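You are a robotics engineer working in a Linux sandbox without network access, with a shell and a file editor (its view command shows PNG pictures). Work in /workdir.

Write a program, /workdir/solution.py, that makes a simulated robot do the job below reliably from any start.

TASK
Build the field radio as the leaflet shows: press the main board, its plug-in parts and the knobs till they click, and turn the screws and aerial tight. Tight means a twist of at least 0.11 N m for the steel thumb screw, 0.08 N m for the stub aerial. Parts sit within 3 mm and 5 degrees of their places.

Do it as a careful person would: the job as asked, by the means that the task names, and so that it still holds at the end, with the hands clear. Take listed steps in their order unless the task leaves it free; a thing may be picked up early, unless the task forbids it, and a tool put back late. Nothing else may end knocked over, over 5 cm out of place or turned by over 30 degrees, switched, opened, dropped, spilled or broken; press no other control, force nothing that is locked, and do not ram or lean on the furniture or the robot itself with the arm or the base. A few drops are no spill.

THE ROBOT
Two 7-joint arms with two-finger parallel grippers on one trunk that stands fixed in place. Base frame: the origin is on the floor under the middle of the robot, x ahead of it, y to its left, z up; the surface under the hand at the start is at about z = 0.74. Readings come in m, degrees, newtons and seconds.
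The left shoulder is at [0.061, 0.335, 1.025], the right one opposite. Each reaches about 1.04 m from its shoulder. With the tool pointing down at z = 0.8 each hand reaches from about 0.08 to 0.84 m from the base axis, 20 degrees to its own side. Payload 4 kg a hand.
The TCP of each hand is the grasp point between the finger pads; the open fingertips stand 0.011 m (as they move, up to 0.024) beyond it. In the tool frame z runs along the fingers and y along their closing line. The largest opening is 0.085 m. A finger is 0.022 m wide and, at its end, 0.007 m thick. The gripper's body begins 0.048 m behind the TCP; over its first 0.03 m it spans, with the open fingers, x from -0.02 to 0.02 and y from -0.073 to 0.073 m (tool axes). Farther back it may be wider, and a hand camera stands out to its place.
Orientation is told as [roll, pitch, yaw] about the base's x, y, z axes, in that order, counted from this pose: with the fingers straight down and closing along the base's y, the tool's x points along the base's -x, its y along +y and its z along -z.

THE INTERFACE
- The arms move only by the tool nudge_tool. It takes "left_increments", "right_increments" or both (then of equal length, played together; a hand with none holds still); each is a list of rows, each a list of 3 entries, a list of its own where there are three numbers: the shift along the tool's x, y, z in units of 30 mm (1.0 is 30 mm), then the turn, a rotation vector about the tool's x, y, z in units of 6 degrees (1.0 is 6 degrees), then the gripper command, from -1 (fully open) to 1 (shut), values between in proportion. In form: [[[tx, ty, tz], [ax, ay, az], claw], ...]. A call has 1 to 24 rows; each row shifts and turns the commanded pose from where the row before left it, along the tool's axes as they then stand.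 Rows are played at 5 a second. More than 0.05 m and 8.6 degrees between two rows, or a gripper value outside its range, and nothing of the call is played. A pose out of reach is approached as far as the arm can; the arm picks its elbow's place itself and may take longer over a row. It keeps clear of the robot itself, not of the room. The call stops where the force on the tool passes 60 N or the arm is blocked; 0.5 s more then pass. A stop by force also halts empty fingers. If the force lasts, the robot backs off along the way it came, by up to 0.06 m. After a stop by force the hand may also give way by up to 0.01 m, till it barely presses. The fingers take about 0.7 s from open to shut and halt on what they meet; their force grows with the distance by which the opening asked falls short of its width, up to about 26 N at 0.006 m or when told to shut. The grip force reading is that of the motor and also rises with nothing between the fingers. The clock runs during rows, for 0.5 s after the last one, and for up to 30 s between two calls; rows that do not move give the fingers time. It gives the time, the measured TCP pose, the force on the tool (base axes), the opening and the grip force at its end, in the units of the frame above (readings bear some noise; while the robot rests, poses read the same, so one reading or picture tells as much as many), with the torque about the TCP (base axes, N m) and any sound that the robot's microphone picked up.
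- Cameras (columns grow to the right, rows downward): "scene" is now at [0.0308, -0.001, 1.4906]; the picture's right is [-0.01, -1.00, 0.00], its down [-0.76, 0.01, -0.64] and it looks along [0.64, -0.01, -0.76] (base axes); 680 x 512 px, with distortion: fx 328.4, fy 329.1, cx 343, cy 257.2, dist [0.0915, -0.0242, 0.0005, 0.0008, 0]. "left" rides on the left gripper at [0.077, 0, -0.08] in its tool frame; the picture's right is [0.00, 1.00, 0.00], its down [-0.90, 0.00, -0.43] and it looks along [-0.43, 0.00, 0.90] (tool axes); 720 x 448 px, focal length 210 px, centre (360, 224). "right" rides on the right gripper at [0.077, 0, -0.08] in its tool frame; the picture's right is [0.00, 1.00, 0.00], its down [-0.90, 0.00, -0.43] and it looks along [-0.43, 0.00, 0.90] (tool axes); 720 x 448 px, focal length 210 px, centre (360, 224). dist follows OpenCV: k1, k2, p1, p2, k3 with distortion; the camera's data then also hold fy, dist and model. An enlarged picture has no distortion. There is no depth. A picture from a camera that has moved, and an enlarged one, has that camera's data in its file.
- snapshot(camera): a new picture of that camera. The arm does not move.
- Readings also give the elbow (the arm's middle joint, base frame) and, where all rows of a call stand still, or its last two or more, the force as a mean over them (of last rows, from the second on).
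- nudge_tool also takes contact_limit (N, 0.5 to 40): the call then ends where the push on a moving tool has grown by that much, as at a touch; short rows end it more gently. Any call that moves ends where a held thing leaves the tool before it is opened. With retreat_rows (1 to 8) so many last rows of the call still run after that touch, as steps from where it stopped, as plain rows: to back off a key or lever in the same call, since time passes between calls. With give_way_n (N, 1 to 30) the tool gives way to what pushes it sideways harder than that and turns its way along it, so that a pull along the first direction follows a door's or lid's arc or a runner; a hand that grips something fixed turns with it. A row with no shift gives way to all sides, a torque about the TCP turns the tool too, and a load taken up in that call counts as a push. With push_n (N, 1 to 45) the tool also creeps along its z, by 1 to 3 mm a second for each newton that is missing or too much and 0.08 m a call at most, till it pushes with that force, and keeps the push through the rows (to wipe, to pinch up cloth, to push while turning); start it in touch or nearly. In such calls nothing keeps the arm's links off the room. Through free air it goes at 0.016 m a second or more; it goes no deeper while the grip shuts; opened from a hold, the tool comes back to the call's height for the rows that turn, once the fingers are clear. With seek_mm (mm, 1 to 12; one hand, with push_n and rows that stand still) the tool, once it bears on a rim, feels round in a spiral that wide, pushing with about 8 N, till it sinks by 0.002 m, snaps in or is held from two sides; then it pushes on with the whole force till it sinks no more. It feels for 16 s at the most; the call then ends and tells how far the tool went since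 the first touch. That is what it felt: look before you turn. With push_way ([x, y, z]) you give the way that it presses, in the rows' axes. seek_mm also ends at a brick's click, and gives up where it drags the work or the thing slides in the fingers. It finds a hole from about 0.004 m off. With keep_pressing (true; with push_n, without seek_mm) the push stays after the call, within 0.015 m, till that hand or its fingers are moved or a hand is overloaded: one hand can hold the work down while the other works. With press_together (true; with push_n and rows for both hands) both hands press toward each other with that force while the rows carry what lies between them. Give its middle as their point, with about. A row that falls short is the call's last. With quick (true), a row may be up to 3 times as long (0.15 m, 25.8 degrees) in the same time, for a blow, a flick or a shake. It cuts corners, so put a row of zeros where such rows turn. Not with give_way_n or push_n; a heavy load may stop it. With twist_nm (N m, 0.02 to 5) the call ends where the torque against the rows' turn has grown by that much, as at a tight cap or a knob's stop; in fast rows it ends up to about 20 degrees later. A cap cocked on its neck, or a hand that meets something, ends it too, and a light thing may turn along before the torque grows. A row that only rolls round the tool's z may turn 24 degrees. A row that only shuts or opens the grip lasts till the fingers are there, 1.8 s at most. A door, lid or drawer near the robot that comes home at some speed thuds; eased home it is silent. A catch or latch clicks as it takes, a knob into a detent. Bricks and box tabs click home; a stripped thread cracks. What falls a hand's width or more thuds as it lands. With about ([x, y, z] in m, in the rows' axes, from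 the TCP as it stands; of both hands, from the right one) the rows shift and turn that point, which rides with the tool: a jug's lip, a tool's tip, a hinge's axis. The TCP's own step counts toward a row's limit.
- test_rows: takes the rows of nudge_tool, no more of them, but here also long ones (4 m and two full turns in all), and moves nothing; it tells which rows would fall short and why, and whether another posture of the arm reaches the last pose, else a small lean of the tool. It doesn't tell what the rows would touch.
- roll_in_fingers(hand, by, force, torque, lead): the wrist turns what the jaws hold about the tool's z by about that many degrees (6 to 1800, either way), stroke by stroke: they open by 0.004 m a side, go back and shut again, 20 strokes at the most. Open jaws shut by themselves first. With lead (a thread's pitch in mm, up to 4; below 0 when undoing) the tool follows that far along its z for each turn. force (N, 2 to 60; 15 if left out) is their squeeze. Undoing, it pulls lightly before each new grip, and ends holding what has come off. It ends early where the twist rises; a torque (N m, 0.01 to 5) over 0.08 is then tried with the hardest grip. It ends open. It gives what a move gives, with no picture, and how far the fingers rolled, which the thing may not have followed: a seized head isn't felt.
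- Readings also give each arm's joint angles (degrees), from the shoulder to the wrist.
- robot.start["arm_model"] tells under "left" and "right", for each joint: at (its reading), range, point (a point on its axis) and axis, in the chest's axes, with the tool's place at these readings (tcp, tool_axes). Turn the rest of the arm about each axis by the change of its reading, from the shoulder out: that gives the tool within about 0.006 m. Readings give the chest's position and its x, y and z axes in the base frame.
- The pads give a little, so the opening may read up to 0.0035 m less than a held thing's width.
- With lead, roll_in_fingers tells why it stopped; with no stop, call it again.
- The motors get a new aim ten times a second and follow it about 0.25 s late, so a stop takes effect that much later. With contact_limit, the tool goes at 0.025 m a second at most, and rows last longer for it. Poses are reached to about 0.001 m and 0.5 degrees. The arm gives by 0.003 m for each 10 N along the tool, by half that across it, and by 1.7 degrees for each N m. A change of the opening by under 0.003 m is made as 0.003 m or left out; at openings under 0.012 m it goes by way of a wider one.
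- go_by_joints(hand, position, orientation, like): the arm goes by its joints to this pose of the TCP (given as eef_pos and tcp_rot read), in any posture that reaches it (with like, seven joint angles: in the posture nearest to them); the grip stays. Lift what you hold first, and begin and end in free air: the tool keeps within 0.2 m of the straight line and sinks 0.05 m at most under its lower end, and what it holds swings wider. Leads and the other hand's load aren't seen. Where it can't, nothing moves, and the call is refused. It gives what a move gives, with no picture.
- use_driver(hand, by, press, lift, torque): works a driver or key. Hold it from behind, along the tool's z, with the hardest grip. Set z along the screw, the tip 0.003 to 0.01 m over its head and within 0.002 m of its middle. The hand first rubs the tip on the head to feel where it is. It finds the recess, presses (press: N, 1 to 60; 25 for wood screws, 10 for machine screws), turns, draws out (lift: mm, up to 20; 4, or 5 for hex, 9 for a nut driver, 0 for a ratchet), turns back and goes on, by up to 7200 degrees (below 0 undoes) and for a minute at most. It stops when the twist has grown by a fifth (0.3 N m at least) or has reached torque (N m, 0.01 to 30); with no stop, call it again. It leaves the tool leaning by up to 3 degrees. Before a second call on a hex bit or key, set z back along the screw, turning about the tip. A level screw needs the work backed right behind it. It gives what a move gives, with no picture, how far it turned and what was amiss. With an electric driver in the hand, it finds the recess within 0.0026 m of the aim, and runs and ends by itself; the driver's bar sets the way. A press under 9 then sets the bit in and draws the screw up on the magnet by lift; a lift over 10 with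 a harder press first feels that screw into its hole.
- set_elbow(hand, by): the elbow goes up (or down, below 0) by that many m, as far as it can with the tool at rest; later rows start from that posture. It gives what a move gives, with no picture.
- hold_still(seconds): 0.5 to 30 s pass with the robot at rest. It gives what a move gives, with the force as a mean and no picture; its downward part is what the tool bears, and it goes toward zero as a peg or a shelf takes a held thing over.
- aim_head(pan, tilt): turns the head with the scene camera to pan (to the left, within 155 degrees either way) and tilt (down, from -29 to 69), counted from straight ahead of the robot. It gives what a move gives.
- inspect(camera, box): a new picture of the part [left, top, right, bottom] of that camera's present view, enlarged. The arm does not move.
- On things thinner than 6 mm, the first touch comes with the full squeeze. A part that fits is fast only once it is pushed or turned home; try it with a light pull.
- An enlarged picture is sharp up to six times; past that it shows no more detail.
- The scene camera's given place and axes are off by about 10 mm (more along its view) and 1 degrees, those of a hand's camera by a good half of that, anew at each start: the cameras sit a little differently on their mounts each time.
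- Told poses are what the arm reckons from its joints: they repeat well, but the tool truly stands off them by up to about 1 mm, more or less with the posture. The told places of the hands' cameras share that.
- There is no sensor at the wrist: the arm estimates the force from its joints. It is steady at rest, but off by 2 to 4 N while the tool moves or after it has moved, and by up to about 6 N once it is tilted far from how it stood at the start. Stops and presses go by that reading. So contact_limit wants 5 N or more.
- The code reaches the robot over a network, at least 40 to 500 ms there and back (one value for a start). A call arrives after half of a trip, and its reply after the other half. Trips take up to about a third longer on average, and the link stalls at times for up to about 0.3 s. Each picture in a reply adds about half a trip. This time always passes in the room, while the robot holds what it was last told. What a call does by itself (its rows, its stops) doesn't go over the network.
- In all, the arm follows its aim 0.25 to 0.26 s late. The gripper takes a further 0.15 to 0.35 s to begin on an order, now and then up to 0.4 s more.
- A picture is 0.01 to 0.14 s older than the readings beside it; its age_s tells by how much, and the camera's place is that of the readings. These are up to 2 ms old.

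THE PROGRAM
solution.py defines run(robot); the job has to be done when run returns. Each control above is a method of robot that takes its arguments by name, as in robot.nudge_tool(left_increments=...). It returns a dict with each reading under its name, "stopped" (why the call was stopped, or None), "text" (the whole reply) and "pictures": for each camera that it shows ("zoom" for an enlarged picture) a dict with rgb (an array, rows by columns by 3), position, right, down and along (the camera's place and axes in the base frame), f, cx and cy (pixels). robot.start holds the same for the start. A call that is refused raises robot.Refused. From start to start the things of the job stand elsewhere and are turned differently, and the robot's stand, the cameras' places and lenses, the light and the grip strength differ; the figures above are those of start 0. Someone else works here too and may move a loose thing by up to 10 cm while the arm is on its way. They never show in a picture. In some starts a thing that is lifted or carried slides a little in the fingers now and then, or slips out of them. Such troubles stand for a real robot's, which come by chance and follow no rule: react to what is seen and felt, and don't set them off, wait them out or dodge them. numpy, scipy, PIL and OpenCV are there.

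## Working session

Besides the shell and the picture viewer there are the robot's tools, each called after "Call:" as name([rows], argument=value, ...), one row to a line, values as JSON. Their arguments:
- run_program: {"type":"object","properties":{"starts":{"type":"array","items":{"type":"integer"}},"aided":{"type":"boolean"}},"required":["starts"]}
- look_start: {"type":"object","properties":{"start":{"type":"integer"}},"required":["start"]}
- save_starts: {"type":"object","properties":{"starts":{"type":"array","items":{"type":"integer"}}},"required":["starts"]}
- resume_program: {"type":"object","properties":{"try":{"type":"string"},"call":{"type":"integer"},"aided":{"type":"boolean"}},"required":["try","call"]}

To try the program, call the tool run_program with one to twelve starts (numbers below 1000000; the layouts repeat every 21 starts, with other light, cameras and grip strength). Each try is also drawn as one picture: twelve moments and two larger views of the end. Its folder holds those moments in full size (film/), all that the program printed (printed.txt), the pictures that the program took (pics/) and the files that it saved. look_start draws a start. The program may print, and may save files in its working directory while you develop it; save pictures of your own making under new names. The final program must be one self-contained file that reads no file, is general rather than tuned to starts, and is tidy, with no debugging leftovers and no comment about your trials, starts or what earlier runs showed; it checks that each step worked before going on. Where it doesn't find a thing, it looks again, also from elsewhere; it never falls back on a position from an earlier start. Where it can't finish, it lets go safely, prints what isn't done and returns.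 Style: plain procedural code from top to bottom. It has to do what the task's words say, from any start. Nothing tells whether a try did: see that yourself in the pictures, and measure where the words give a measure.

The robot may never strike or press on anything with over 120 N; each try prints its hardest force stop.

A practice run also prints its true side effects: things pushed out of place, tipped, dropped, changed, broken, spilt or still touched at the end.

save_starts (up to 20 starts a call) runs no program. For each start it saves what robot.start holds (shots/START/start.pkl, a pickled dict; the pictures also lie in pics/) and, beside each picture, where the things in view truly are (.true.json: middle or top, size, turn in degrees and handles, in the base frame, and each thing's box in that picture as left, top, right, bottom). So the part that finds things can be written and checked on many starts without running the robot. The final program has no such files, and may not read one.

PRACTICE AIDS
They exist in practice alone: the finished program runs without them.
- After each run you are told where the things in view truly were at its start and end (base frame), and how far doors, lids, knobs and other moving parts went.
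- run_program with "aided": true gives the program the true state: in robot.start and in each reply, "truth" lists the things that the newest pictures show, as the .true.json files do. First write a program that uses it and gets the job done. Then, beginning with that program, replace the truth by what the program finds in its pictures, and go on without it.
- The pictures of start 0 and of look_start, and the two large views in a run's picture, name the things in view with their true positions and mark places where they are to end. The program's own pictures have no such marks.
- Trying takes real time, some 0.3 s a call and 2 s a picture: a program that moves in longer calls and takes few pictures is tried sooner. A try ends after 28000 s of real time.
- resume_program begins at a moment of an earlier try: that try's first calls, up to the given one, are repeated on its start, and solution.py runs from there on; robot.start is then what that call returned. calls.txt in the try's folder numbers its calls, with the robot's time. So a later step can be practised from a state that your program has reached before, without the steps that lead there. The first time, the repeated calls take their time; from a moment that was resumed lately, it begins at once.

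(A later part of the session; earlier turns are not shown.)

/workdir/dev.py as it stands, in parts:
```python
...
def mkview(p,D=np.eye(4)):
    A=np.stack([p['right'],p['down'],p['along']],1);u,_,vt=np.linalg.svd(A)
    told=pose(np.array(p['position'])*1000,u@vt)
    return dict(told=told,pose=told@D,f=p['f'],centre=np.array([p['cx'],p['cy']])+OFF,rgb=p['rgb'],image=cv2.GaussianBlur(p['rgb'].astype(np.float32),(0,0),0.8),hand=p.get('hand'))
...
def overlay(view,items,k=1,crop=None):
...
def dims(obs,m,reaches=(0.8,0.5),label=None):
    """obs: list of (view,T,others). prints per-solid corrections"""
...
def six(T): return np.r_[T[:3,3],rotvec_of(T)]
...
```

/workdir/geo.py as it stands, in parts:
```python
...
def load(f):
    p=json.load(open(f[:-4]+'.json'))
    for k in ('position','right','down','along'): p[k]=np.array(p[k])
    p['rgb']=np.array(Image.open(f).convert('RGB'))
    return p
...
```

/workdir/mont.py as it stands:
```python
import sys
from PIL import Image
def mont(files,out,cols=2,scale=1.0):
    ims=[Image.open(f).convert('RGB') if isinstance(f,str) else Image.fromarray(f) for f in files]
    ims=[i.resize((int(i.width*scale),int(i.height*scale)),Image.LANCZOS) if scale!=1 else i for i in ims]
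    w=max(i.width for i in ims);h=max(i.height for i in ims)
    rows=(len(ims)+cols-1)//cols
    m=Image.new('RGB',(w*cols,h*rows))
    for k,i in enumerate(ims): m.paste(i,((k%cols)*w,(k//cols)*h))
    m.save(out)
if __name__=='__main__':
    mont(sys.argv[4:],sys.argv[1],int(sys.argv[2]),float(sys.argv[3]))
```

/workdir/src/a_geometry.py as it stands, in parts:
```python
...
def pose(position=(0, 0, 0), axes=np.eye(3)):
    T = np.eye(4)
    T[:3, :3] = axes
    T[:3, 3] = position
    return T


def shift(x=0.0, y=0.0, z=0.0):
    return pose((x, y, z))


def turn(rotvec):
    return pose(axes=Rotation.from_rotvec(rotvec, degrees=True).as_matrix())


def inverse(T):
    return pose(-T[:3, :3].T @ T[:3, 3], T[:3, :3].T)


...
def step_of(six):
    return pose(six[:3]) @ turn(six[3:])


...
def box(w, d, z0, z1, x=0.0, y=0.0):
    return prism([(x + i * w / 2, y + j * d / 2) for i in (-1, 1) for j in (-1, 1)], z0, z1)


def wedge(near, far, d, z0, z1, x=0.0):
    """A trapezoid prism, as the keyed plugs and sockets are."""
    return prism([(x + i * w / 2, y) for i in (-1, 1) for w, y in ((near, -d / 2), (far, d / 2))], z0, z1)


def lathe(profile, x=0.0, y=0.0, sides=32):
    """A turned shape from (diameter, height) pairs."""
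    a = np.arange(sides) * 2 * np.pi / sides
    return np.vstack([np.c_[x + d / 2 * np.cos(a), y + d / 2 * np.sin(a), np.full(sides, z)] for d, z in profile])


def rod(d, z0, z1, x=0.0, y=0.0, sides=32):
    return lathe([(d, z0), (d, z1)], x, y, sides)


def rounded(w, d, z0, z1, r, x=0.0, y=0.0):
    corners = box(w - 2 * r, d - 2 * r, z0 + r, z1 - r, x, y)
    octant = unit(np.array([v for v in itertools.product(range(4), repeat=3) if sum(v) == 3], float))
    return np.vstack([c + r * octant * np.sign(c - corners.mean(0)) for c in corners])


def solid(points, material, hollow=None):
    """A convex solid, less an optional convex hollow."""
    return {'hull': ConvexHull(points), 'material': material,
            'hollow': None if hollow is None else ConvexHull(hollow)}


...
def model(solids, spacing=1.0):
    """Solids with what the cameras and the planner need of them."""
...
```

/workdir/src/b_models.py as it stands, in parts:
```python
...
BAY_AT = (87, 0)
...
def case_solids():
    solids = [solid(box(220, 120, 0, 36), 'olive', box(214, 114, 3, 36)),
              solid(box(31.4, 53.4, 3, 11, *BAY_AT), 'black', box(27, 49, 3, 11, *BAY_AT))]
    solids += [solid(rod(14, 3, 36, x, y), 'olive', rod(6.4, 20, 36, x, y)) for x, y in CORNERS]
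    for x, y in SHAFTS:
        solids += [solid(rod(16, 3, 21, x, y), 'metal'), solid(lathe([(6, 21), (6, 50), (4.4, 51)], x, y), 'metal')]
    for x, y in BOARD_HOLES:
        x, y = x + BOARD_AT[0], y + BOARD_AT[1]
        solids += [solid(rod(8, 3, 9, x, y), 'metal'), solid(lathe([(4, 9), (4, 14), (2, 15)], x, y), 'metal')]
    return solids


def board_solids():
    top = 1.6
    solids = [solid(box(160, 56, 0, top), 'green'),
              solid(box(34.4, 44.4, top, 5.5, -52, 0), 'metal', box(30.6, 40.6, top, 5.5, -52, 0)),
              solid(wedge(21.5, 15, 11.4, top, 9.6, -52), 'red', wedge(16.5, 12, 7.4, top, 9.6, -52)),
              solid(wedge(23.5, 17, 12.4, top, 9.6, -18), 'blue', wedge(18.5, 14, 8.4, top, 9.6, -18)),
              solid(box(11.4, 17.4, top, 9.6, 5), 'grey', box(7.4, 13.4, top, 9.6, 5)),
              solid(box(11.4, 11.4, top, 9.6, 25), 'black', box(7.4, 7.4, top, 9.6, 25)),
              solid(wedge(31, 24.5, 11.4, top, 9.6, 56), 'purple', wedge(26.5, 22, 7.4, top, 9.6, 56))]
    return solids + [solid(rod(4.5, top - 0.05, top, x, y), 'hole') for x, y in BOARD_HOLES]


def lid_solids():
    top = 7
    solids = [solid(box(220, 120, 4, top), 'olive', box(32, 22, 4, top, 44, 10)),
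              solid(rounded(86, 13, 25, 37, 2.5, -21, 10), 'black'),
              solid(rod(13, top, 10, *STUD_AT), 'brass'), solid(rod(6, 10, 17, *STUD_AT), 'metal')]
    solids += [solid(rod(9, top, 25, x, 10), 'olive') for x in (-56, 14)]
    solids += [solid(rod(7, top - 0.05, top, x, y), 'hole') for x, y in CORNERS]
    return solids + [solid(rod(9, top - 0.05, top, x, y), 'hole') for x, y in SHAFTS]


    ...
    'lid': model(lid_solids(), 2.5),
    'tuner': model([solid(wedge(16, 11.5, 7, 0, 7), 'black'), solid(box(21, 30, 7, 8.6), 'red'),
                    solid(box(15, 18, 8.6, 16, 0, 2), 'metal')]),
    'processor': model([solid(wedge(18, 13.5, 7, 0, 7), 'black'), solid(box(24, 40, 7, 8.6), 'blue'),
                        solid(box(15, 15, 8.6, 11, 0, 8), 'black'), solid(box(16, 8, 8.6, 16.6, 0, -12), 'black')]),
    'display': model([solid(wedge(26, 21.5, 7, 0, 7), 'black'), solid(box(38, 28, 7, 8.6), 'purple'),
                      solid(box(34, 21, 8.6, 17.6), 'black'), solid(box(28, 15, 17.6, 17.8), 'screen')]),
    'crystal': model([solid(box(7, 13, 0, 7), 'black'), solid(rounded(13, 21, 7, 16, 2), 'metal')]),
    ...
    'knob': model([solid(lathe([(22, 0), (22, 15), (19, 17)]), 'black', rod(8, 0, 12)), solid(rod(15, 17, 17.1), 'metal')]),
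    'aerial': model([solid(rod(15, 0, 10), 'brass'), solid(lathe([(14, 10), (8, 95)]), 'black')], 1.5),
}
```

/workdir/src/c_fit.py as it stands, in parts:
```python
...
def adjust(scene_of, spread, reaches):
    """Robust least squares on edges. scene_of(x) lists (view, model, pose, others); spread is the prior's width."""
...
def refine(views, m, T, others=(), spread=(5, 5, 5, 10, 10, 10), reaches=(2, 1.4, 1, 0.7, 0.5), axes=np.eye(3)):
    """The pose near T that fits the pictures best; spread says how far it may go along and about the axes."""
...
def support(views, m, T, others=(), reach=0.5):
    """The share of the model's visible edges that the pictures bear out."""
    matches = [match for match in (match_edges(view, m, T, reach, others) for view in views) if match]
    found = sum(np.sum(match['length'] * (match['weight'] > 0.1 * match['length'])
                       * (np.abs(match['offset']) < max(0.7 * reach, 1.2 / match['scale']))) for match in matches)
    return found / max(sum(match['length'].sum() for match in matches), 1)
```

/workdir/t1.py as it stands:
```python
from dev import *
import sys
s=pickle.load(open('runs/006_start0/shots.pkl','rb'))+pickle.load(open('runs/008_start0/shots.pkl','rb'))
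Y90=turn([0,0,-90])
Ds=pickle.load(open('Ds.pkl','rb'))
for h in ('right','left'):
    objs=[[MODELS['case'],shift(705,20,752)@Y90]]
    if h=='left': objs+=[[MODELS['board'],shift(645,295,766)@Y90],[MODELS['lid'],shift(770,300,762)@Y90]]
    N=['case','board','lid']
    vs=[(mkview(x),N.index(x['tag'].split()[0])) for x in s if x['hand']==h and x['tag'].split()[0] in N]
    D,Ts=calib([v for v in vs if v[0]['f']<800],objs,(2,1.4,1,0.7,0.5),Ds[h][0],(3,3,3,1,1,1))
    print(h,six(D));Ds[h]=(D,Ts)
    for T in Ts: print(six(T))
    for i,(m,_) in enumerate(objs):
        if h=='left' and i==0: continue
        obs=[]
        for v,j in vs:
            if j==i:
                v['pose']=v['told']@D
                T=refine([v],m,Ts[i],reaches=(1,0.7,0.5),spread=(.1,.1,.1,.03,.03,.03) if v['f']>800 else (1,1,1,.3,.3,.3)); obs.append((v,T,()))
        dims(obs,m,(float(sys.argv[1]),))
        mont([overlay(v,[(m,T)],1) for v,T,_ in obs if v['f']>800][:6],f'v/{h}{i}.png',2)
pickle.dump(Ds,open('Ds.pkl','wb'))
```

```bash
cd /workdir; python3 - <<'E'
s=open('src/b_models.py').read()
s=s.replace("rod(16, 3, 21, x, y)","rod(15.2, 3, 21, x, y)").replace("rod(8, 3, 9, x, y)","rod(7.2, 3, 9, x, y)").replace("[(4, 9), (4, 14), (2, 15)]","[(3.7, 9), (3.7, 14), (1.7, 15)]").replace("box(27, 49, 3, 11, *BAY_AT)","box(27.4, 49.4, 3, 11, *BAY_AT)")
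s=s.replace("box(32, 22, 4, top, 44, 10)","box(34, 22, 4, top, 44, 10)").replace("rounded(86, 13, 25, 37, 2.5, -21, 10)","rounded(85, 12.2, 25.5, 37, 2.5, -21, 10)")
s=s.replace("""              solid(wedge(21.5, 15, 11.4, top, 9.6, -52), 'red', wedge(16.5, 12, 7.4, top, 9.6, -52)),
              solid(wedge(23.5, 17, 12.4, top, 9.6, -18), 'blue', wedge(18.5, 14, 8.4, top, 9.6, -18)),
              solid(box(11.4, 17.4, top, 9.6, 5), 'grey', box(7.4, 13.4, top, 9.6, 5)),
              solid(box(11.4, 11.4, top, 9.6, 25), 'black', box(7.4, 7.4, top, 9.6, 25)),
              solid(wedge(31, 24.5, 11.4, top, 9.6, 56), 'purple', wedge(26.5, 22, 7.4, top, 9.6, 56))]""",
"""              solid(wedge(21, 13, 11.7, top, 9.6, -52), 'red', wedge(15.5, 10.5, 7.5, top, 9.6, -52)),
              solid(wedge(23.5, 16.5, 12.7, top, 9.6, -18), 'blue', wedge(18.3, 13.7, 8.5, top, 9.6, -18)),
              solid(box(11.7, 17.7, top, 9.6, 5), 'grey', box(7.5, 13.5, top, 9.6, 5)),
              solid(box(11.7, 11.7, top, 9.6, 25), 'black', box(7.5, 7.5, top, 9.6, 25)),
              solid(wedge(31, 22, 11.7, top, 9.6, 56), 'purple', wedge(25.5, 19.5, 7.5, top, 9.6, 56))]""")
s=s.replace("wedge(16, 11.5, 7, 0, 7)","wedge(15, 10, 7, 0, 7)").replace("wedge(18, 13.5, 7, 0, 7)","wedge(18, 13, 8, 0, 7)").replace("wedge(26, 21.5, 7, 0, 7)","wedge(25, 19, 7, 0, 7)")
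s=s.replace("box(15, 18, 8.6, 16, 0, 2)","box(14, 18, 8.6, 16, 0, 0.5)").replace("box(16, 8, 8.6, 16.6, 0, -12)","box(18, 9, 8.6, 16.6, 0, -12)").replace("box(34, 21, 8.6, 17.6)","box(33, 22, 8.6, 17.6)")
s=s.replace("solid(lathe([(14, 10), (8, 95)]), 'black')","solid(lathe([(14, 10), (14, 45), (9, 92), (7, 95)]), 'black')")
s+='''

def fingertip(opening):
    """How far the fingertips stand beyond the TCP."""
    return np.sqrt(57.5 ** 2 - (opening / 2 - 5.5) ** 2) - 33.5


def pads(opening):
    tip = fingertip(opening)
    outline = [(side * x, z) for side in (-1, 1) for x, z in ((11, tip - 37.5), (11, tip - 5), (10.3, tip - 2.5), (8.5, tip - 0.7), (6, tip))]
    return model([solid(np.array([(x, side * (opening / 2 + y), z) for x, z in outline for y in ys]), material)
                  for side in (-1, 1) for ys, material in (((0, 1.5), 'black'), ((1.5, 7), 'grey'))])
'''
open('src/b_models.py','w').write(s)
E
python3 t1.py 1.0 | cut -c1-150 | sed -n '33,46p'
cat > t3.py <<'E'
from dev import *
CAM=pose([77,0,-80],np.array([[0,1,0],[-0.9025,0,-0.4307],[-0.4307,0,0.9025]]).T)
s=pickle.load(open('runs/008_start1/shots.pkl','rb'))[:5]
V=[mkview(p) for p in s];M=[pads(p['width']['right']) for p in s];Ts=[p['tools']['right'] for p in s]
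print([p['width'] for p in s]);print(six(inverse(CAM)@inverse(Ts[0])@V[0]['told']))
x=adjust(lambda x:[(dict(v,pose=v['told']@step_of(x)),m,T,()) for v,m,T in zip(V,M,Ts)],np.array([5,5,5,1,1,1.]),(6,5,4,3,2,1.4,1,.7,.5));print(x)
for v in V: v['pose']=v['told']@step_of(x)
mont([overlay(v,[(m,T)]) for v,m,T in zip(V,M,Ts)][1:],'v/a.png',2)
for v,m,T in zip(V,M,Ts): print(six(inverse(T)@refine([v],m,T,reaches=(1,.7,.5),spread=(1,1,1,.1,.1,.1))))
E
python3 t3.py
```

```text
 0 green  hull    n= 1427 x=   0.06 (+0.06) y=   0.01 (+0.01) w= 159.90 (-0.10) d=  56.00 (-0.00) z0=  -0.06 (-0.06) z1=   1.56 (-0.04) tap=   0.23 (+
 1 metal  hull    n=  697 x= -52.00 (+0.00) y=   0.03 (+0.03) w=  34.47 (+0.07) d=  44.47 (+0.07) z0=   2.13 (+0.53) z1=   5.60 (+0.10) tap=   0.00 (+
 1 metal  hollow  n=  336 x= -52.05 (-0.05) y=   0.04 (+0.04) w=  30.62 (+0.02) d=  40.66 (+0.06) z0=   1.88 (+0.28) z1=   4.72 (-0.78) tap=  -0.02 (-
 2 red    hull    n=  266 x= -52.04 (-0.04) y=   0.03 (+0.03) w=  21.24 (+0.24) d=  11.97 (+0.27) z0=   2.34 (+0.74) z1=   9.70 (+0.10) tap=   1.35 (+
 2 red    hollow  n=  118 x= -51.96 (+0.04) y=   0.01 (+0.01) w=  14.71 (-0.79) d=   7.17 (-0.33) z0=   2.28 (+0.68) z1=   8.81 (-0.79) tap=   0.52?(+
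 3 blue   hull    n=  265 x= -18.05 (-0.05) y=   0.01 (+0.01) w=  23.66 (+0.16) d=  12.89 (+0.19) z0=   2.26 (+0.66) z1=   9.75 (+0.15) tap=   0.45 (+
 3 blue   hollow  n=  129 x= -17.84 (+0.16) y=  -0.01 (-0.01) w=  18.19 (-0.11) d=   8.54 (+0.04) z0=   2.10 (+0.50) z1=   8.66 (-0.94) tap=   0.32?(+
 4 grey   hull    n=  293 x=   4.95 (-0.05) y=   0.02 (+0.02) w=  11.97 (+0.27) d=  17.91 (+0.21) z0=   2.13 (+0.53) z1=   9.75 (+0.15) tap=   0.01 (+
 4 grey   hollow  n=  214 x=   4.94 (-0.06) y=   0.07 (+0.07) w=   7.52 (+0.02) d=  13.45 (-0.05) z0=   1.98 (+0.38) z1=   8.57 (-1.03) tap=   0.14 (+
 5 black  hull    n=  224 x=  24.91 (-0.09) y=   0.03 (+0.03) w=  11.66 (-0.04) d=  11.67 (-0.03) z0=   1.98 (+0.38) z1=   9.60 (+0.00) tap=   0.01 (+
 5 black  hollow  n=   72 x=  24.94 (-0.06) y=   0.06 (+0.06) w=   7.57 (+0.07) d=   7.48?(-0.02) z0=   1.99 (+0.39) z1=   8.69 (-0.91) tap=   0.11?(+
 6 purple hull    n=  337 x=  55.97 (-0.03) y=   0.02 (+0.02) w=  31.33 (+0.33) d=  11.89 (+0.19) z0=   2.25 (+0.65) z1=   9.76 (+0.16) tap=   0.63 (+
 6 purple hollow  n=  180 x=  56.02 (+0.02) y=  -0.11 (-0.11) w=  24.98 (-0.52) d=   7.68 (+0.18) z0=   2.21 (+0.61) z1=   8.72 (-0.88) tap=   0.13?(+
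 7 hole   hull    n=   50 x= -74.00 (-0.00) y= -22.97 (+0.03) w=   4.49 (-0.01) d=   4.45 (-0.05) z0=   1.56 (+0.01) z1=   1.59 (-0.01) tap=   0.03?(+
[{'left': 85.2, 'right': 85.2}, {'left': 85.2, 'right': 60.0}, {'left': 85.2, 'right': 40.0}, {'left': 85.2, 'right': 19.900000000000002}, {'left': 85.2, 'right': 0.0}]
[1.32 0.69 0.06 0.05 0.07 0.02]
[ 1.57 -1.12  4.86 -0.43  0.1  -0.73]
[-0.1   0.01  0.39 -0.02 -0.02  0.01]
[ 0.12  0.02 -0.03 -0.01 -0.01  0.  ]
[ 0.29  0.03 -0.2  -0.   -0.01  0.  ]
[ 0.92  0.05 -0.82 -0.   -0.    0.01]
[-0.03 -0.57 -0.06 -0.01 -0.    0.  ]
```

View /workdir/v/a.png

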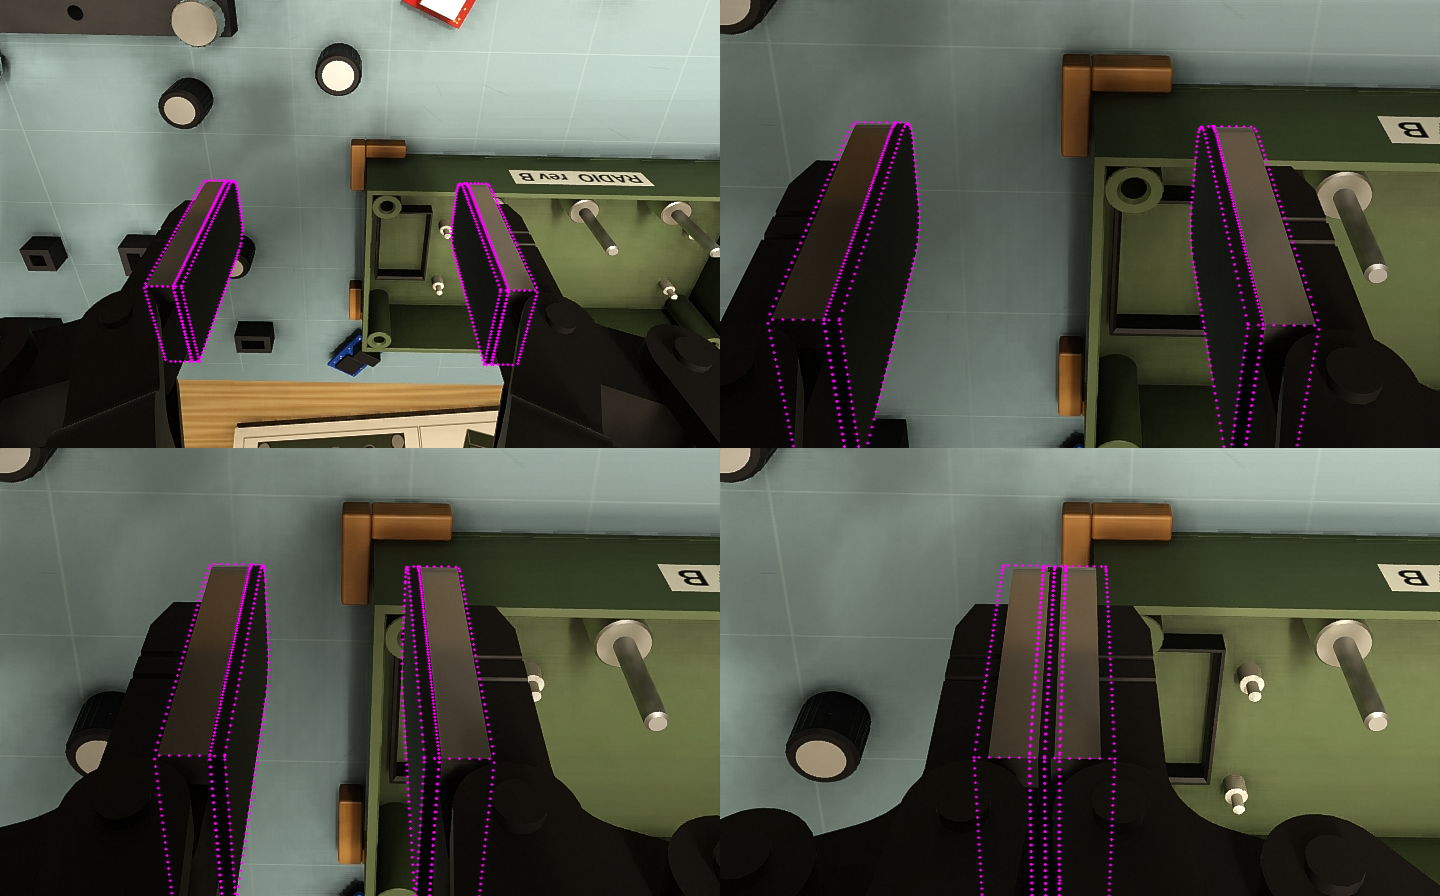

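```bash
cd /workdir; cat > t4.py <<'E'
from dev import *
DOWN=turn([0,180,0])
out=[]
for run,names in (('008_start3',dict(tuner=(18,0),processor=(18,0),display=(18,0))),('008_start2',dict(buzzer=0,shield=0,aerial=0)),('008_start1',dict(battery=0))):
    s=pickle.load(open(f'runs/{run}/shots.pkl','rb'))
    for n in names:
        m=MODELS[n];obs=[]
        ps=[p for p in s if p['tag'].split()[0]==n];h=ps[0]['hand']
        z={'aerial':71.8,'buzzer':31,'battery':26.7}.get(n,28)
        for p in ps:
            v=mkview(p);Tt=p['tools'][h];P=pads(p['width'][h])
            T0=Tt@shift(0,0,z)@DOWN
            if p['hand']==h:
                x=adjust(lambda x:[(dict(v,pose=v['told']@step_of(x)),P,Tt,[(m,T0)])],np.array([5,5,5,.5,.5,.5]),(6,5,4,3,2,1.4,1,.7,.5));v['pose']=v['told']@step_of(x)
                Tp=Tt
            else:
                best=max(((support([v],P,T,[(m,T@inverse(Tt)@T0)]),i,T) for i,T in enumerate(refine([v],P,Tt@shift(a,b,0),spread=(6,6,6,1,1,1),reaches=(4,3,2,1.4,1,.7,.5)) for a in(-4,0,4) for b in (-4,0,4))))
                Tp=best[2]
            T0=Tp@inverse(Tt)@T0
            c=[refine([v],m,T0@shift(a,b,0),[(P,Tp)],spread=(3,3,3,2,2,3),reaches=(2,1.4,1,.7,.5)) for a in(-2,0,2) for b in (-2,0,2)]
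            sc=[support([v],m,T,[(P,Tp)]) for T in c];T=c[np.argmax(sc)]
            print(p['tag'],six(inverse(T0)@T),max(sc))
            obs.append((v,T,[(P,Tp)]));out.append(overlay(v,[(m,T)],1,400))
        dims(obs,m,(1.2,))
mont(out,'v/a.png',5)
E
python3 t4.py | cut -c1-170
```

```text
tuner own [-1.51 -0.86  0.02 -0.11 -0.01  0.1 ] 0.2272277170522055
tuner 0 0 [ 0.06 -0.35  0.24 -0.29  0.27 -0.36] 0.950015513898987
 0 black  hull    n=   43 x=  -0.24 (-0.24) y=   0.01 (+0.01) w=  14.78 (-0.22) d=   7.07 (+0.07) z0=   0.05?(+0.05) z1=   6.98?(-0.02) tap=   0.71?(+0.71)
 1 red    hull    n=   45 x=  -0.01 (-0.01) y=   0.04 (+0.04) w=  20.94 (-0.06) d=  30.01?(+0.01) z0=   6.86?(-0.14) z1=   8.44?(-0.16) tap=   0.13?(+0.13)
 2 metal  hull    n=   20 x=  -0.02?(-0.02) y=   0.51?(+0.01) w=  13.99?(-0.01) d=  17.99?(-0.01) z0=   8.51?(-0.09) z1=  16.07?(+0.07) tap=   0.39?(+0.39)
processor own [ 2.47  1.8   0.13  1.14  0.08 -0.05] 0.2711309209297217
processor 0 0 [ 1.54  0.14  1.76  0.43  0.19 -0.1 ] 0.9690436810804198
 0 black  hull    n=   43 x=  -0.15 (-0.15) y=   0.09 (+0.09) w=  17.79 (-0.21) d=   8.09 (+0.09) z0=  -0.06?(-0.06) z1=   6.88?(-0.12) tap=   0.67?(+0.67)
 1 blue   hull    n=   92 x=  -0.00 (-0.00) y=   0.05 (+0.05) w=  23.95 (-0.05) d=  40.02 (+0.02) z0=   6.92?(-0.08) z1=   8.62?(+0.02) tap=  -0.07 (-0.07)
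 2 black  hull    n=   20 x=   0.01?(+0.01) y=   8.15?(+0.15) w=  15.00?(-0.00) d=  14.90?(-0.10) z0=   8.51?(-0.09) z1=  11.10?(+0.10) tap=  -0.45?(-0.45)
 3 black  hull    n=   16 x=  -0.07?(-0.07) y= -12.04 (-0.04) w=  18.03?(+0.03) d=   8.95?(-0.05) z0=   8.54?(-0.06) z1=  16.61?(+0.01) tap=  -0.17?(-0.17)
display own [-2.3   0.49  0.77 -0.17 -0.03 -0.73] 0.2656342313913617
display 0 0 [ 1.96 -0.46 -2.8  -2.04  0.25 -0.26] 0.9054443938718383
display 90 85 [ 0.98 -0.18 -0.11 -1.84  1.07  0.12] 0.5048457357907827
display 0 85 [-2.54 -0.26 -1.07  1.88 -0.05 -0.02] 0.43199008452843707
 0 black  hull    n=   52 x=  -0.13 (-0.13) y=   0.02 (+0.02) w=  24.76?(-0.24) d=   7.16 (+0.16) z0=  -0.03 (-0.03) z1=   7.70 (+0.70) tap=   0.48?(+0.48)
 1 purple hull    n=   98 x=   0.00 (+0.00) y=   0.02 (+0.02) w=  38.02 (+0.02) d=  28.13 (+0.13) z0=   7.01 (+0.01) z1=   7.40 (-1.20) tap=   0.10 (+0.10)
 2 black  hull    n=   47 x=  -0.15 (-0.15) y=   0.07 (+0.07) w=  32.68?(-0.32) d=  22.20 (+0.20) z0=   8.32?(-0.28) z1=  16.68 (-0.92) tap=  -0.08?(-0.08)
 3 screen hull    n=    3 x=   0.01?(+0.01) y=   0.16?(+0.16) w=  28.02?(+0.02) d=  14.92?(-0.08) z0=  17.61?(+0.01) z1=  17.80?(+0.00) tap=   0.06?(+0.06)
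buzzer own [-0.35 -3.08 -0.29 -0.   -0.01 -0.01] 0.36864389941498665
buzzer 0 0 [-0.61  0.07 -0.37 -0.04 -0.82  0.01] 0.7814471648248837
buzzer 90 85 [ 2.5  -0.56  0.39  0.16 -0.96 -0.03] 0.7010998026083448
buzzer 0 85 [-0.87  0.07  0.82  0.81 -0.15  0.14] 0.780992683717197
 0 black  hull    n=   44 x=  -0.02 (-0.02) y=  -0.02 (-0.02) w=   6.80 (-0.20) d=   7.25 (+0.25) z0=  -0.04 (-0.04) z1=   6.96 (-0.04) tap=  -0.22?(-0.22)
 1 black  hull    n=   54 x=  -0.13 (-0.13) y=   0.02 (+0.02) w=  14.74?(-0.26) d=  14.95 (-0.05) z0=   7.07 (+0.07) z1=  18.58 (+0.58) tap=  -0.20?(-0.20)
 2 brass  hull    n=    3 x=   0.02?(+0.02) y=   0.17 (+0.17) w=   2.83?(+0.03) d=   2.48?(-0.32) z0=  18.00?(-0.00) z1=  18.10?(+0.00) tap=   0.02?(+0.02)
shield own [ 0.31 -2.34  2.6  -0.02 -0.37 -0.14] 0.39735177185960446
shield 0 0 [ 1.83 -0.25  0.27 -0.4   0.38 -0.04] 0.6232941241315673
 0 metal  hull    n=  133 x=   0.15 (+0.15) y=  -0.05 (-0.05) w=  30.33 (+0.33) d=  40.49 (+0.49) z0=  -2.17?(-2.17) z1=  20.58 (-0.42) tap=  -0.03 (-0.03)
 0 metal  hollow  n=   77 x=   0.34 (+0.34) y=  -0.01 (-0.01) w=  27.52 (-0.48) d=  37.89 (-0.11) z0=  -0.18?(-0.18) z1=  20.23?(+0.23) tap=   0.05?(+0.05)
 1 black  hull    n=    6 x=  -8.01?(-0.01) y= -12.24 (-0.24) w=   1.95?(-0.05) d=   2.00?(+0.00) z0=  21.03?(+0.03) z1=  21.06?(+0.01) tap=  -0.02?(-0.02)
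 2 black  hull    n=   10 x=  -8.01?(-0.01) y=  -4.09 (-0.09) w=   1.98?(-0.02) d=   2.00?(-0.00) z0=  21.00?(-0.00) z1=  21.05?(-0.00) tap=  -0.00?(-0.00)
 3 black  hull    n=    7 x=  -8.00?(-0.00) y=   4.09 (+0.09) w=   2.00?(+0.00) d=   1.99?(-0.01) z0=  21.02?(+0.02) z1=  21.03?(-0.02) tap=  -0.00?(-0.00)
 4 black  hull    n=    7 x=  -8.04?(-0.04) y=  12.24 (+0.24) w=   1.98?(-0.02) d=   2.01?(+0.01) z0=  21.01?(+0.01) z1=  21.03?(-0.02) tap=   0.00?(+0.00)
 5 black  hull    n=    8 x=  -0.01?(-0.01) y= -12.18 (-0.18) w=   1.97?(-0.03) d=   1.98?(-0.02) z0=  21.02?(+0.02) z1=  21.05?(-0.00) tap=  -0.02?(-0.02)
 6 black  hull    n=    8 x=  -0.00?(-0.00) y=  -4.04 (-0.04) w=   2.03?(+0.03) d=   2.00?(-0.00) z0=  21.02?(+0.02) z1=  21.03?(-0.02) tap=  -0.01?(-0.01)
 7 black  hull    n=    8 x=  -0.00?(-0.00) y=   4.10 (+0.10) w=   2.00?(-0.00) d=   2.01?(+0.01) z0=  21.02?(+0.02) z1=  21.03?(-0.02) tap=   0.00?(+0.00)
 8 black  hull    n=    6 x=  -0.00?(-0.00) y=  12.26 (+0.26) w=   1.92?(-0.08) d=   2.00?(+0.00) z0=  21.08?(+0.08) z1=  20.99?(-0.06) tap=   0.06?(+0.06)
 9 black  hull    n=    1 x=   7.79?(-0.21) y= -11.99?(+0.01) w=   2.17?(+0.17) d=   2.02?(+0.02) z0=  20.71?(-0.29) z1=  21.13?(+0.08) tap=   0.00?(+0.00)
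10 black  hull    n=    1 x=   7.79?(-0.21) y=  -4.00?(-0.00) w=   2.17?(+0.17) d=   2.01?(+0.01) z0=  20.72?(-0.28) z1=  21.13?(+0.08) tap=   0.00?(+0.00)
11 black  hull    n=    1 x=   7.75?(-0.25) y=   4.02?(+0.02) w=   2.15?(+0.15) d=   2.01?(+0.01) z0=  20.73?(-0.27) z1=  21.08?(+0.03) tap=   0.01?(+0.01)
12 black  hull    n=    1 x=   7.67?(-0.33) y=  12.00?(+0.00) w=   2.13?(+0.13) d=   2.00?(-0.00) z0=  21.00?(+0.00) z1=  20.73?(-0.32) tap=   0.00?(+0.00)
aerial own [ 0.84 -3.99  0.41 -1.42 -0.18  0.04] 0.31744397391683304
aerial 0 0 [ 0.25 -1.78 -3.16 -0.7  -0.19  0.04] 0.8876934779168325
 0 brass  hull    n=   32 x=  -0.10 (-0.10) y=   0.01 (+0.01) w=  15.03 (+0.03) d=  14.99 (-0.01) z0=  -0.50?(-0.50) z1=  10.45?(+0.45) tap=   0.11?(+0.11)
 1 black  hull    n=   10 x=  -0.06?(-0.06) y=   0.11 (+0.11) w=  14.05?(+0.05) d=  13.75?(-0.25) z0=  10.05?(+0.05) z1=  95.11?(+0.11) tap=   0.02?(+0.02)
battery own [-2.65 -0.35 -0.43  0.55 -0.04 -0.33] 0.2687834849358787
battery 0 0 [ 1.26  0.27 -1.77 -2.71  0.86 -0.14] 0.5961226459576298
 0 orange hull    n=   44 x=   0.15 (+0.15) y=   0.06 (+0.06) w=  25.68 (-0.32) d=  47.84 (-0.16) z0=  -0.47?(-0.47) z1=  17.30?(-0.70) tap=   1.49?(+1.49)
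 1 black  hull    n=   61 x=   0.06?(+0.06) y=  -0.01 (-0.01) w=  26.32?(+0.12) d=  17.07 (+0.07) z0=  -0.13?(-0.03) z1=  17.81?(-0.29) tap=   0.12?(+0.12)
```

View /workdir/v/a.png

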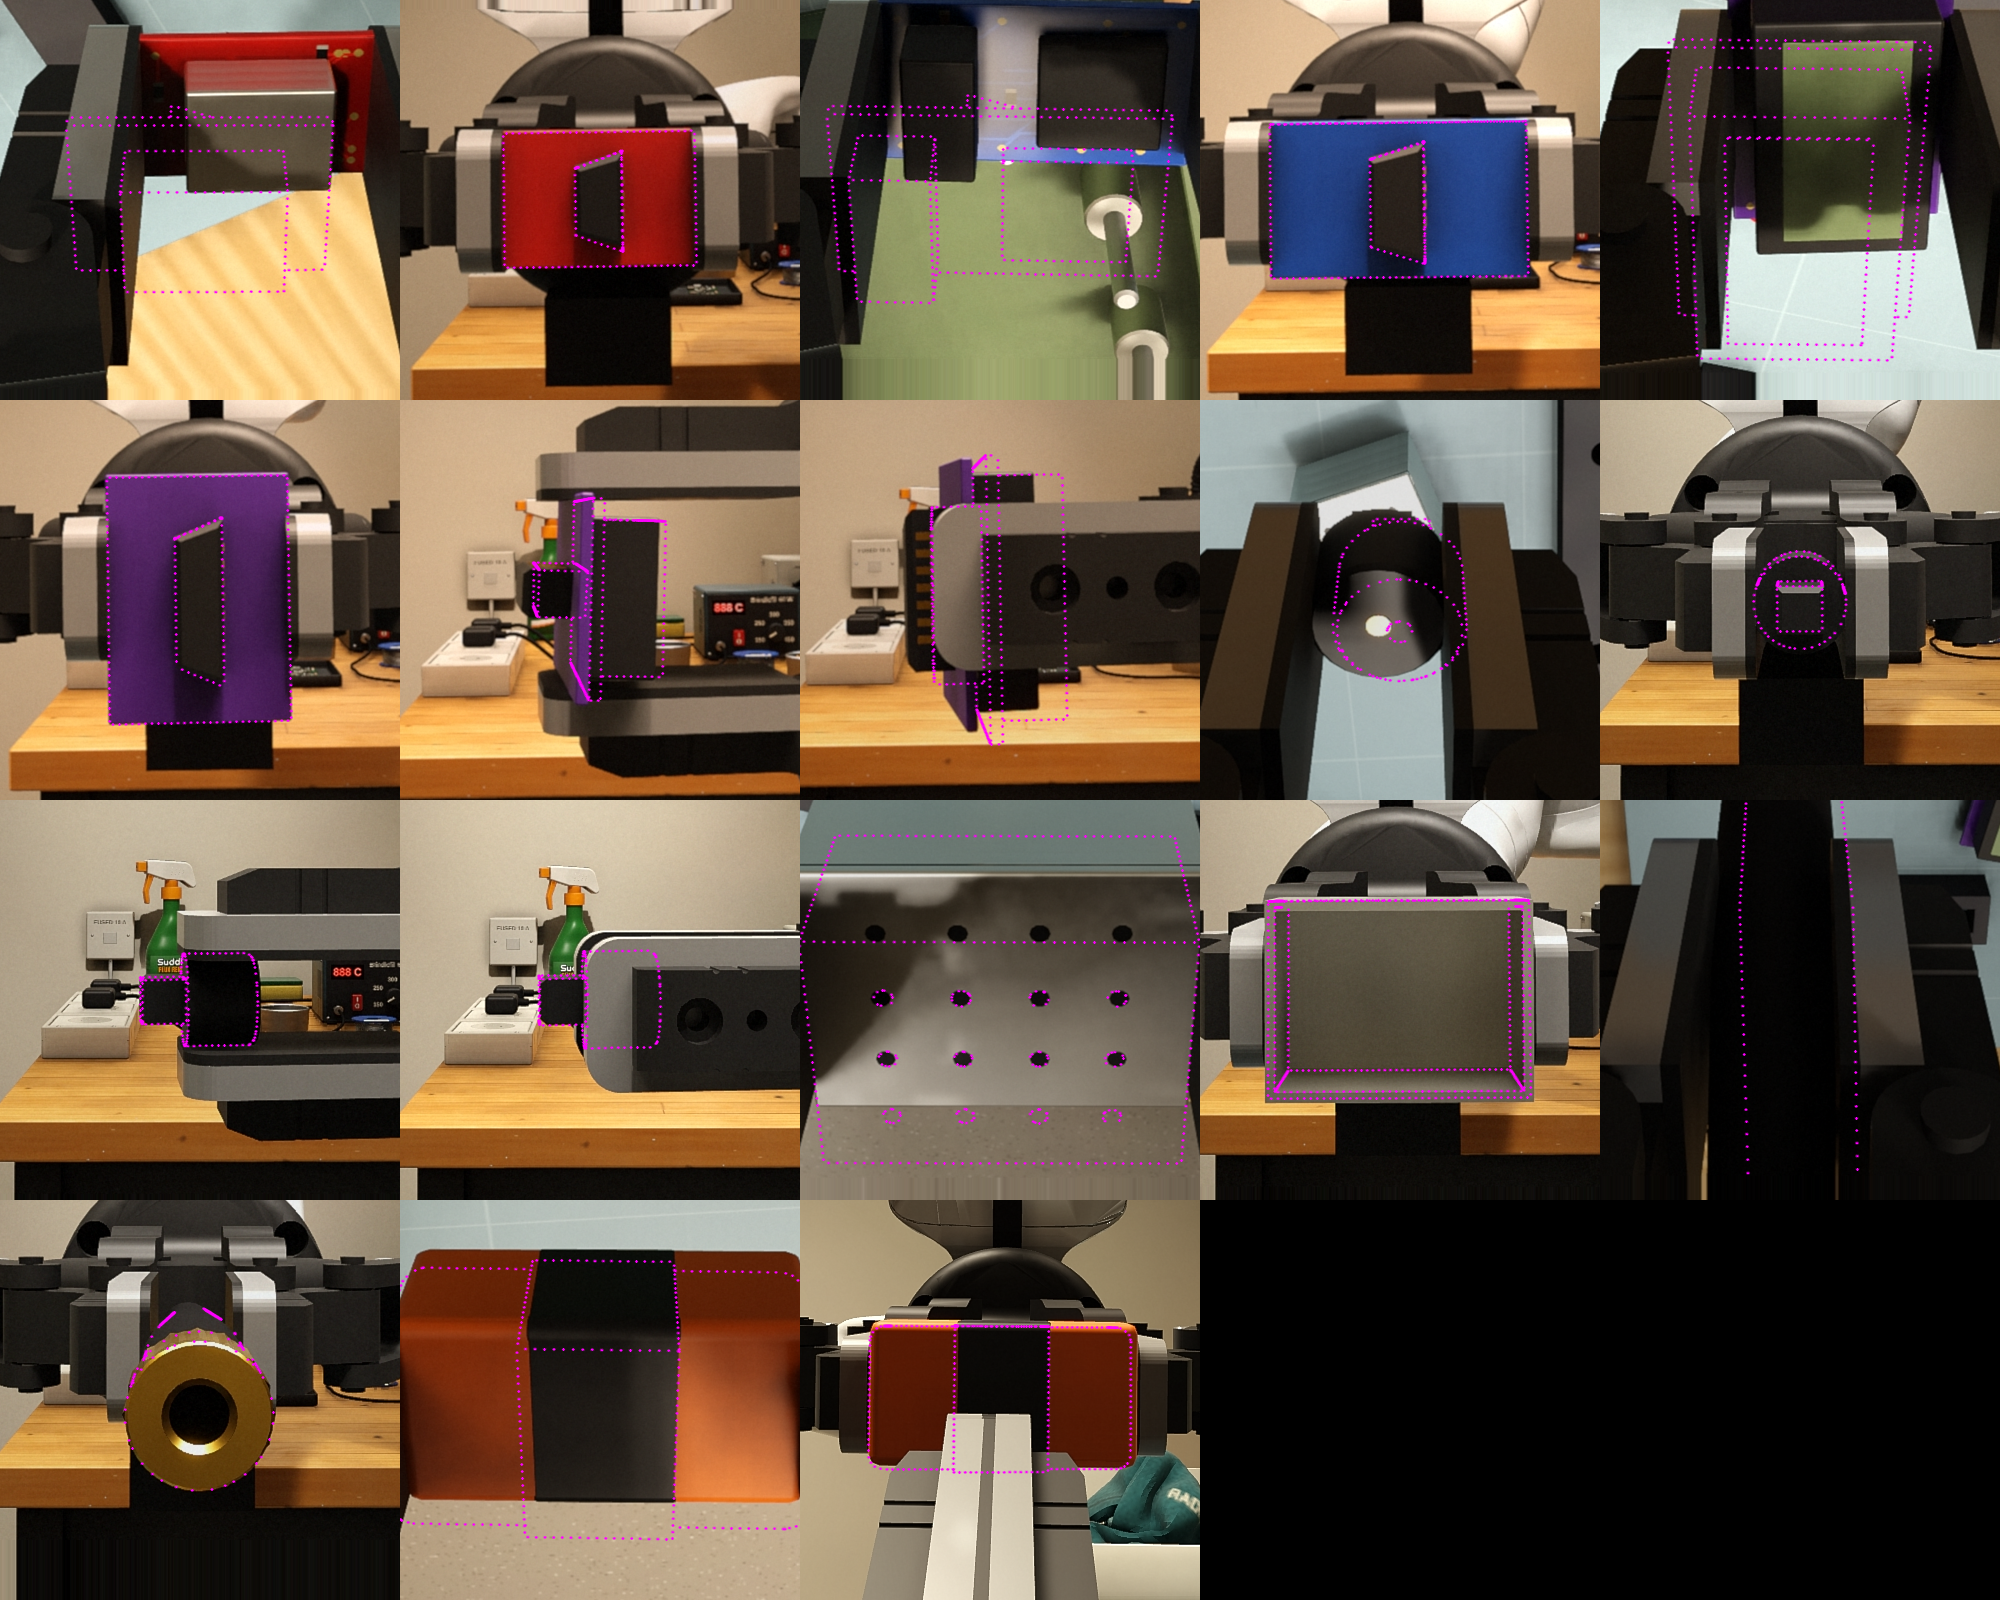

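```bash
cd /workdir; python3 - <<'E'
import pickle,numpy as np
s=pickle.load(open('shots/0/start.pkl','rb'))
for h in('left','right'):
    a=s['arm_model'][h]
    print(h,a.keys() if isinstance(a,dict) else type(a))
    for j in a['joints']: print(j)
    print(a['tcp'],a['tool_axes'])
print([k for k in s]); print({k:(v if k!='rgb' else v.shape) for k,v in s['pictures']['left'].items()})
for n in range(0,20,3):
    s=pickle.load(open(f'shots/{n}/start.pkl','rb'));print(n,s['chest position'],s['left_eef_pos'],s['left_tcp_rot'],s['left_joint angles'],s['right_eef_pos'],s['right_joint angles'],s['head pan, tilt'])
E
grep -n "def " base.py; python3 -c "
import json;t=json.load(open('/workdir/shots/0/pics/000_scene.true.json' if 0 else __import__('glob').glob('/workdir/shots/0/**/*scene*.true.json',recursive=True)[0]))
t=t if isinstance(t,list) else t.get('things',t)
for x in t: print(str(x)[:230])"
```

```text
left dict_keys(['at', 'range', 'point', 'axis', 'slides', 'tcp', 'tool_axes'])
6:def rpy2R(a): return Rot.from_euler('xyz',a,degrees=True).as_matrix()@R0
7:def R2rpy(R): return Rot.from_matrix(R@R0).as_euler('xyz',degrees=True)
8:def note(r):
11:def tcp(h):
13:def rows_to(p0,Ra,p1,Rb,claw,step=0.04,turn=8.0):
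21:def move(h,p,R,claw=-1,step=0.04,**kw):
27:def project(pic,P):
32:def handcam(h):
35:def zoom(h,P,z=6):
42:def rodr(a,t):
45:def fk(h,q):
54:def ik(h,p,R,q0,it=80):
65:def best_ik(h,p,R):
74:def view_pose(P,az,el,dist,flip=False):
82:def goto(h,p,R,claw=-1):
95:def begin(robot):
97:def shot(h,P,z,tag):
101:def dump(name='shots.pkl'): pickle.dump(S['shots'],open(name,'wb'))
{'name': 'orange battery', 'centre': [0.553, 0.093, 0.761], 'size': [0.026, 0.048, 0.018], 'yaw': 115.0, 'tilt': 0, 'foot_top_z': [0.752, 0.77], 'box': [302, 285, 318, 304]}
{'name': 'radio lid', 'centre': [0.77, 0.3, 0.78], 'size': [0.22, 0.12, 0.037], 'yaw': -90.0, 'tilt': 0, 'foot_top_z': [0.762, 0.799], 'box': [208, 223, 285, 251]}
{'name': 'green main board', 'centre': [0.645, 0.295, 0.771], 'size': [0.16, 0.056, 0.01], 'yaw': -90.0, 'tilt': 0, 'foot_top_z': [0.766, 0.776], 'box': [212, 260, 272, 275]}
{'name': 'red tuner module', 'centre': [0.753, -0.176, 0.76], 'size': [0.021, 0.03, 0.016], 'yaw': 37.0, 'tilt': 0, 'foot_top_z': [0.752, 0.768], 'box': [393, 238, 405, 246]}
{'name': 'blue processor module', 'centre': [0.643, -0.312, 0.76], 'size': [0.024, 0.04, 0.017], 'yaw': -177.0, 'tilt': 0, 'foot_top_z': [0.752, 0.769], 'box': [443, 265, 458, 273]}
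{'name': 'purple display module', 'centre': [0.69, -0.422, 0.751], 'size': [0.038, 0.028, 0.018], 'yaw': 66.0, 'tilt': 13, 'foot_top_z': [0.737, 0.765], 'box': [476, 253, 491, 265]}
{'name': 'silver crystal', 'centre': [0.562, -0.067, 0.758], 'size': [0.013, 0.021, 0.016], 'yaw': -8.0, 'tilt': 90, 'foot_top_z': [0.752, 0.765], 'box': [363, 289, 371, 296]}
{'name': 'black buzzer', 'centre': [0.884, -0.241, 0.749], 'size': [0.015, 0.015, 0.018], 'yaw': 165.0, 'tilt': 180, 'foot_top_z': [0.74, 0.758], 'box': [411, 214, 416, 220]}
{'name': 'tin shield', 'centre': [0.799, 0.126, 0.762], 'size': [0.03, 0.04, 0.021], 'yaw': 93.0, 'tilt': 0, 'foot_top_z': [0.752, 0.773]}
{'name': 'steel thumb screw', 'centre': [0.575, -0.109, 0.762], 'size': [0.02, 0.02, 0.025], 'yaw': 102.0, 'tilt': 90, 'foot_top_z': [0.749, 0.775], 'box': [379, 284, 387, 293]}
{'name': 'steel thumb screw', 'centre': [0.535, -0.173, 0.762], 'size': [0.02, 0.02, 0.025], 'yaw': 35.0, 'tilt': 90, 'foot_top_z': [0.751, 0.773], 'box': [401, 297, 411, 305]}
{'name': 'steel thumb screw', 'centre': [0.625, -0.385, 0.762], 'size': [0.02, 0.02, 0.025], 'yaw': 94.0, 'tilt': 90, 'foot_top_z': [0.752, 0.772], 'box': [473, 268, 481, 278]}
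{'name': 'steel thumb screw', 'centre': [0.74, -0.26, 0.762], 'size': [0.02, 0.02, 0.025], 'yaw': -33.0, 'tilt': 90, 'foot_top_z': [0.749, 0.775], 'box': [423, 242, 432, 249]}
{'name': 'black radio knob', 'centre': [0.596, -0.164, 0.761], 'size': [0.022, 0.022, 0.017], 'yaw': 151.0, 'tilt': 0, 'foot_top_z': [0.752, 0.769], 'box': [396, 277, 405, 287]}
{'name': 'black radio knob', 'centre': [0.494, -0.248, 0.751], 'size': [0.022, 0.022, 0.017], 'yaw': -87.0, 'tilt': 90, 'foot_top_z': [0.737, 0.765], 'box': [432, 310, 442, 320]}
{'name': 'black radio knob', 'centre': [0.823, -0.376, 0.761], 'size': [0.022, 0.022, 0.017], 'yaw': -144.0, 'tilt': 0, 'foot_top_z': [0.752, 0.769]}Traceback (most recent call last):
  File "<stdin>", line 6, in <module>
KeyError: 'joints'
```

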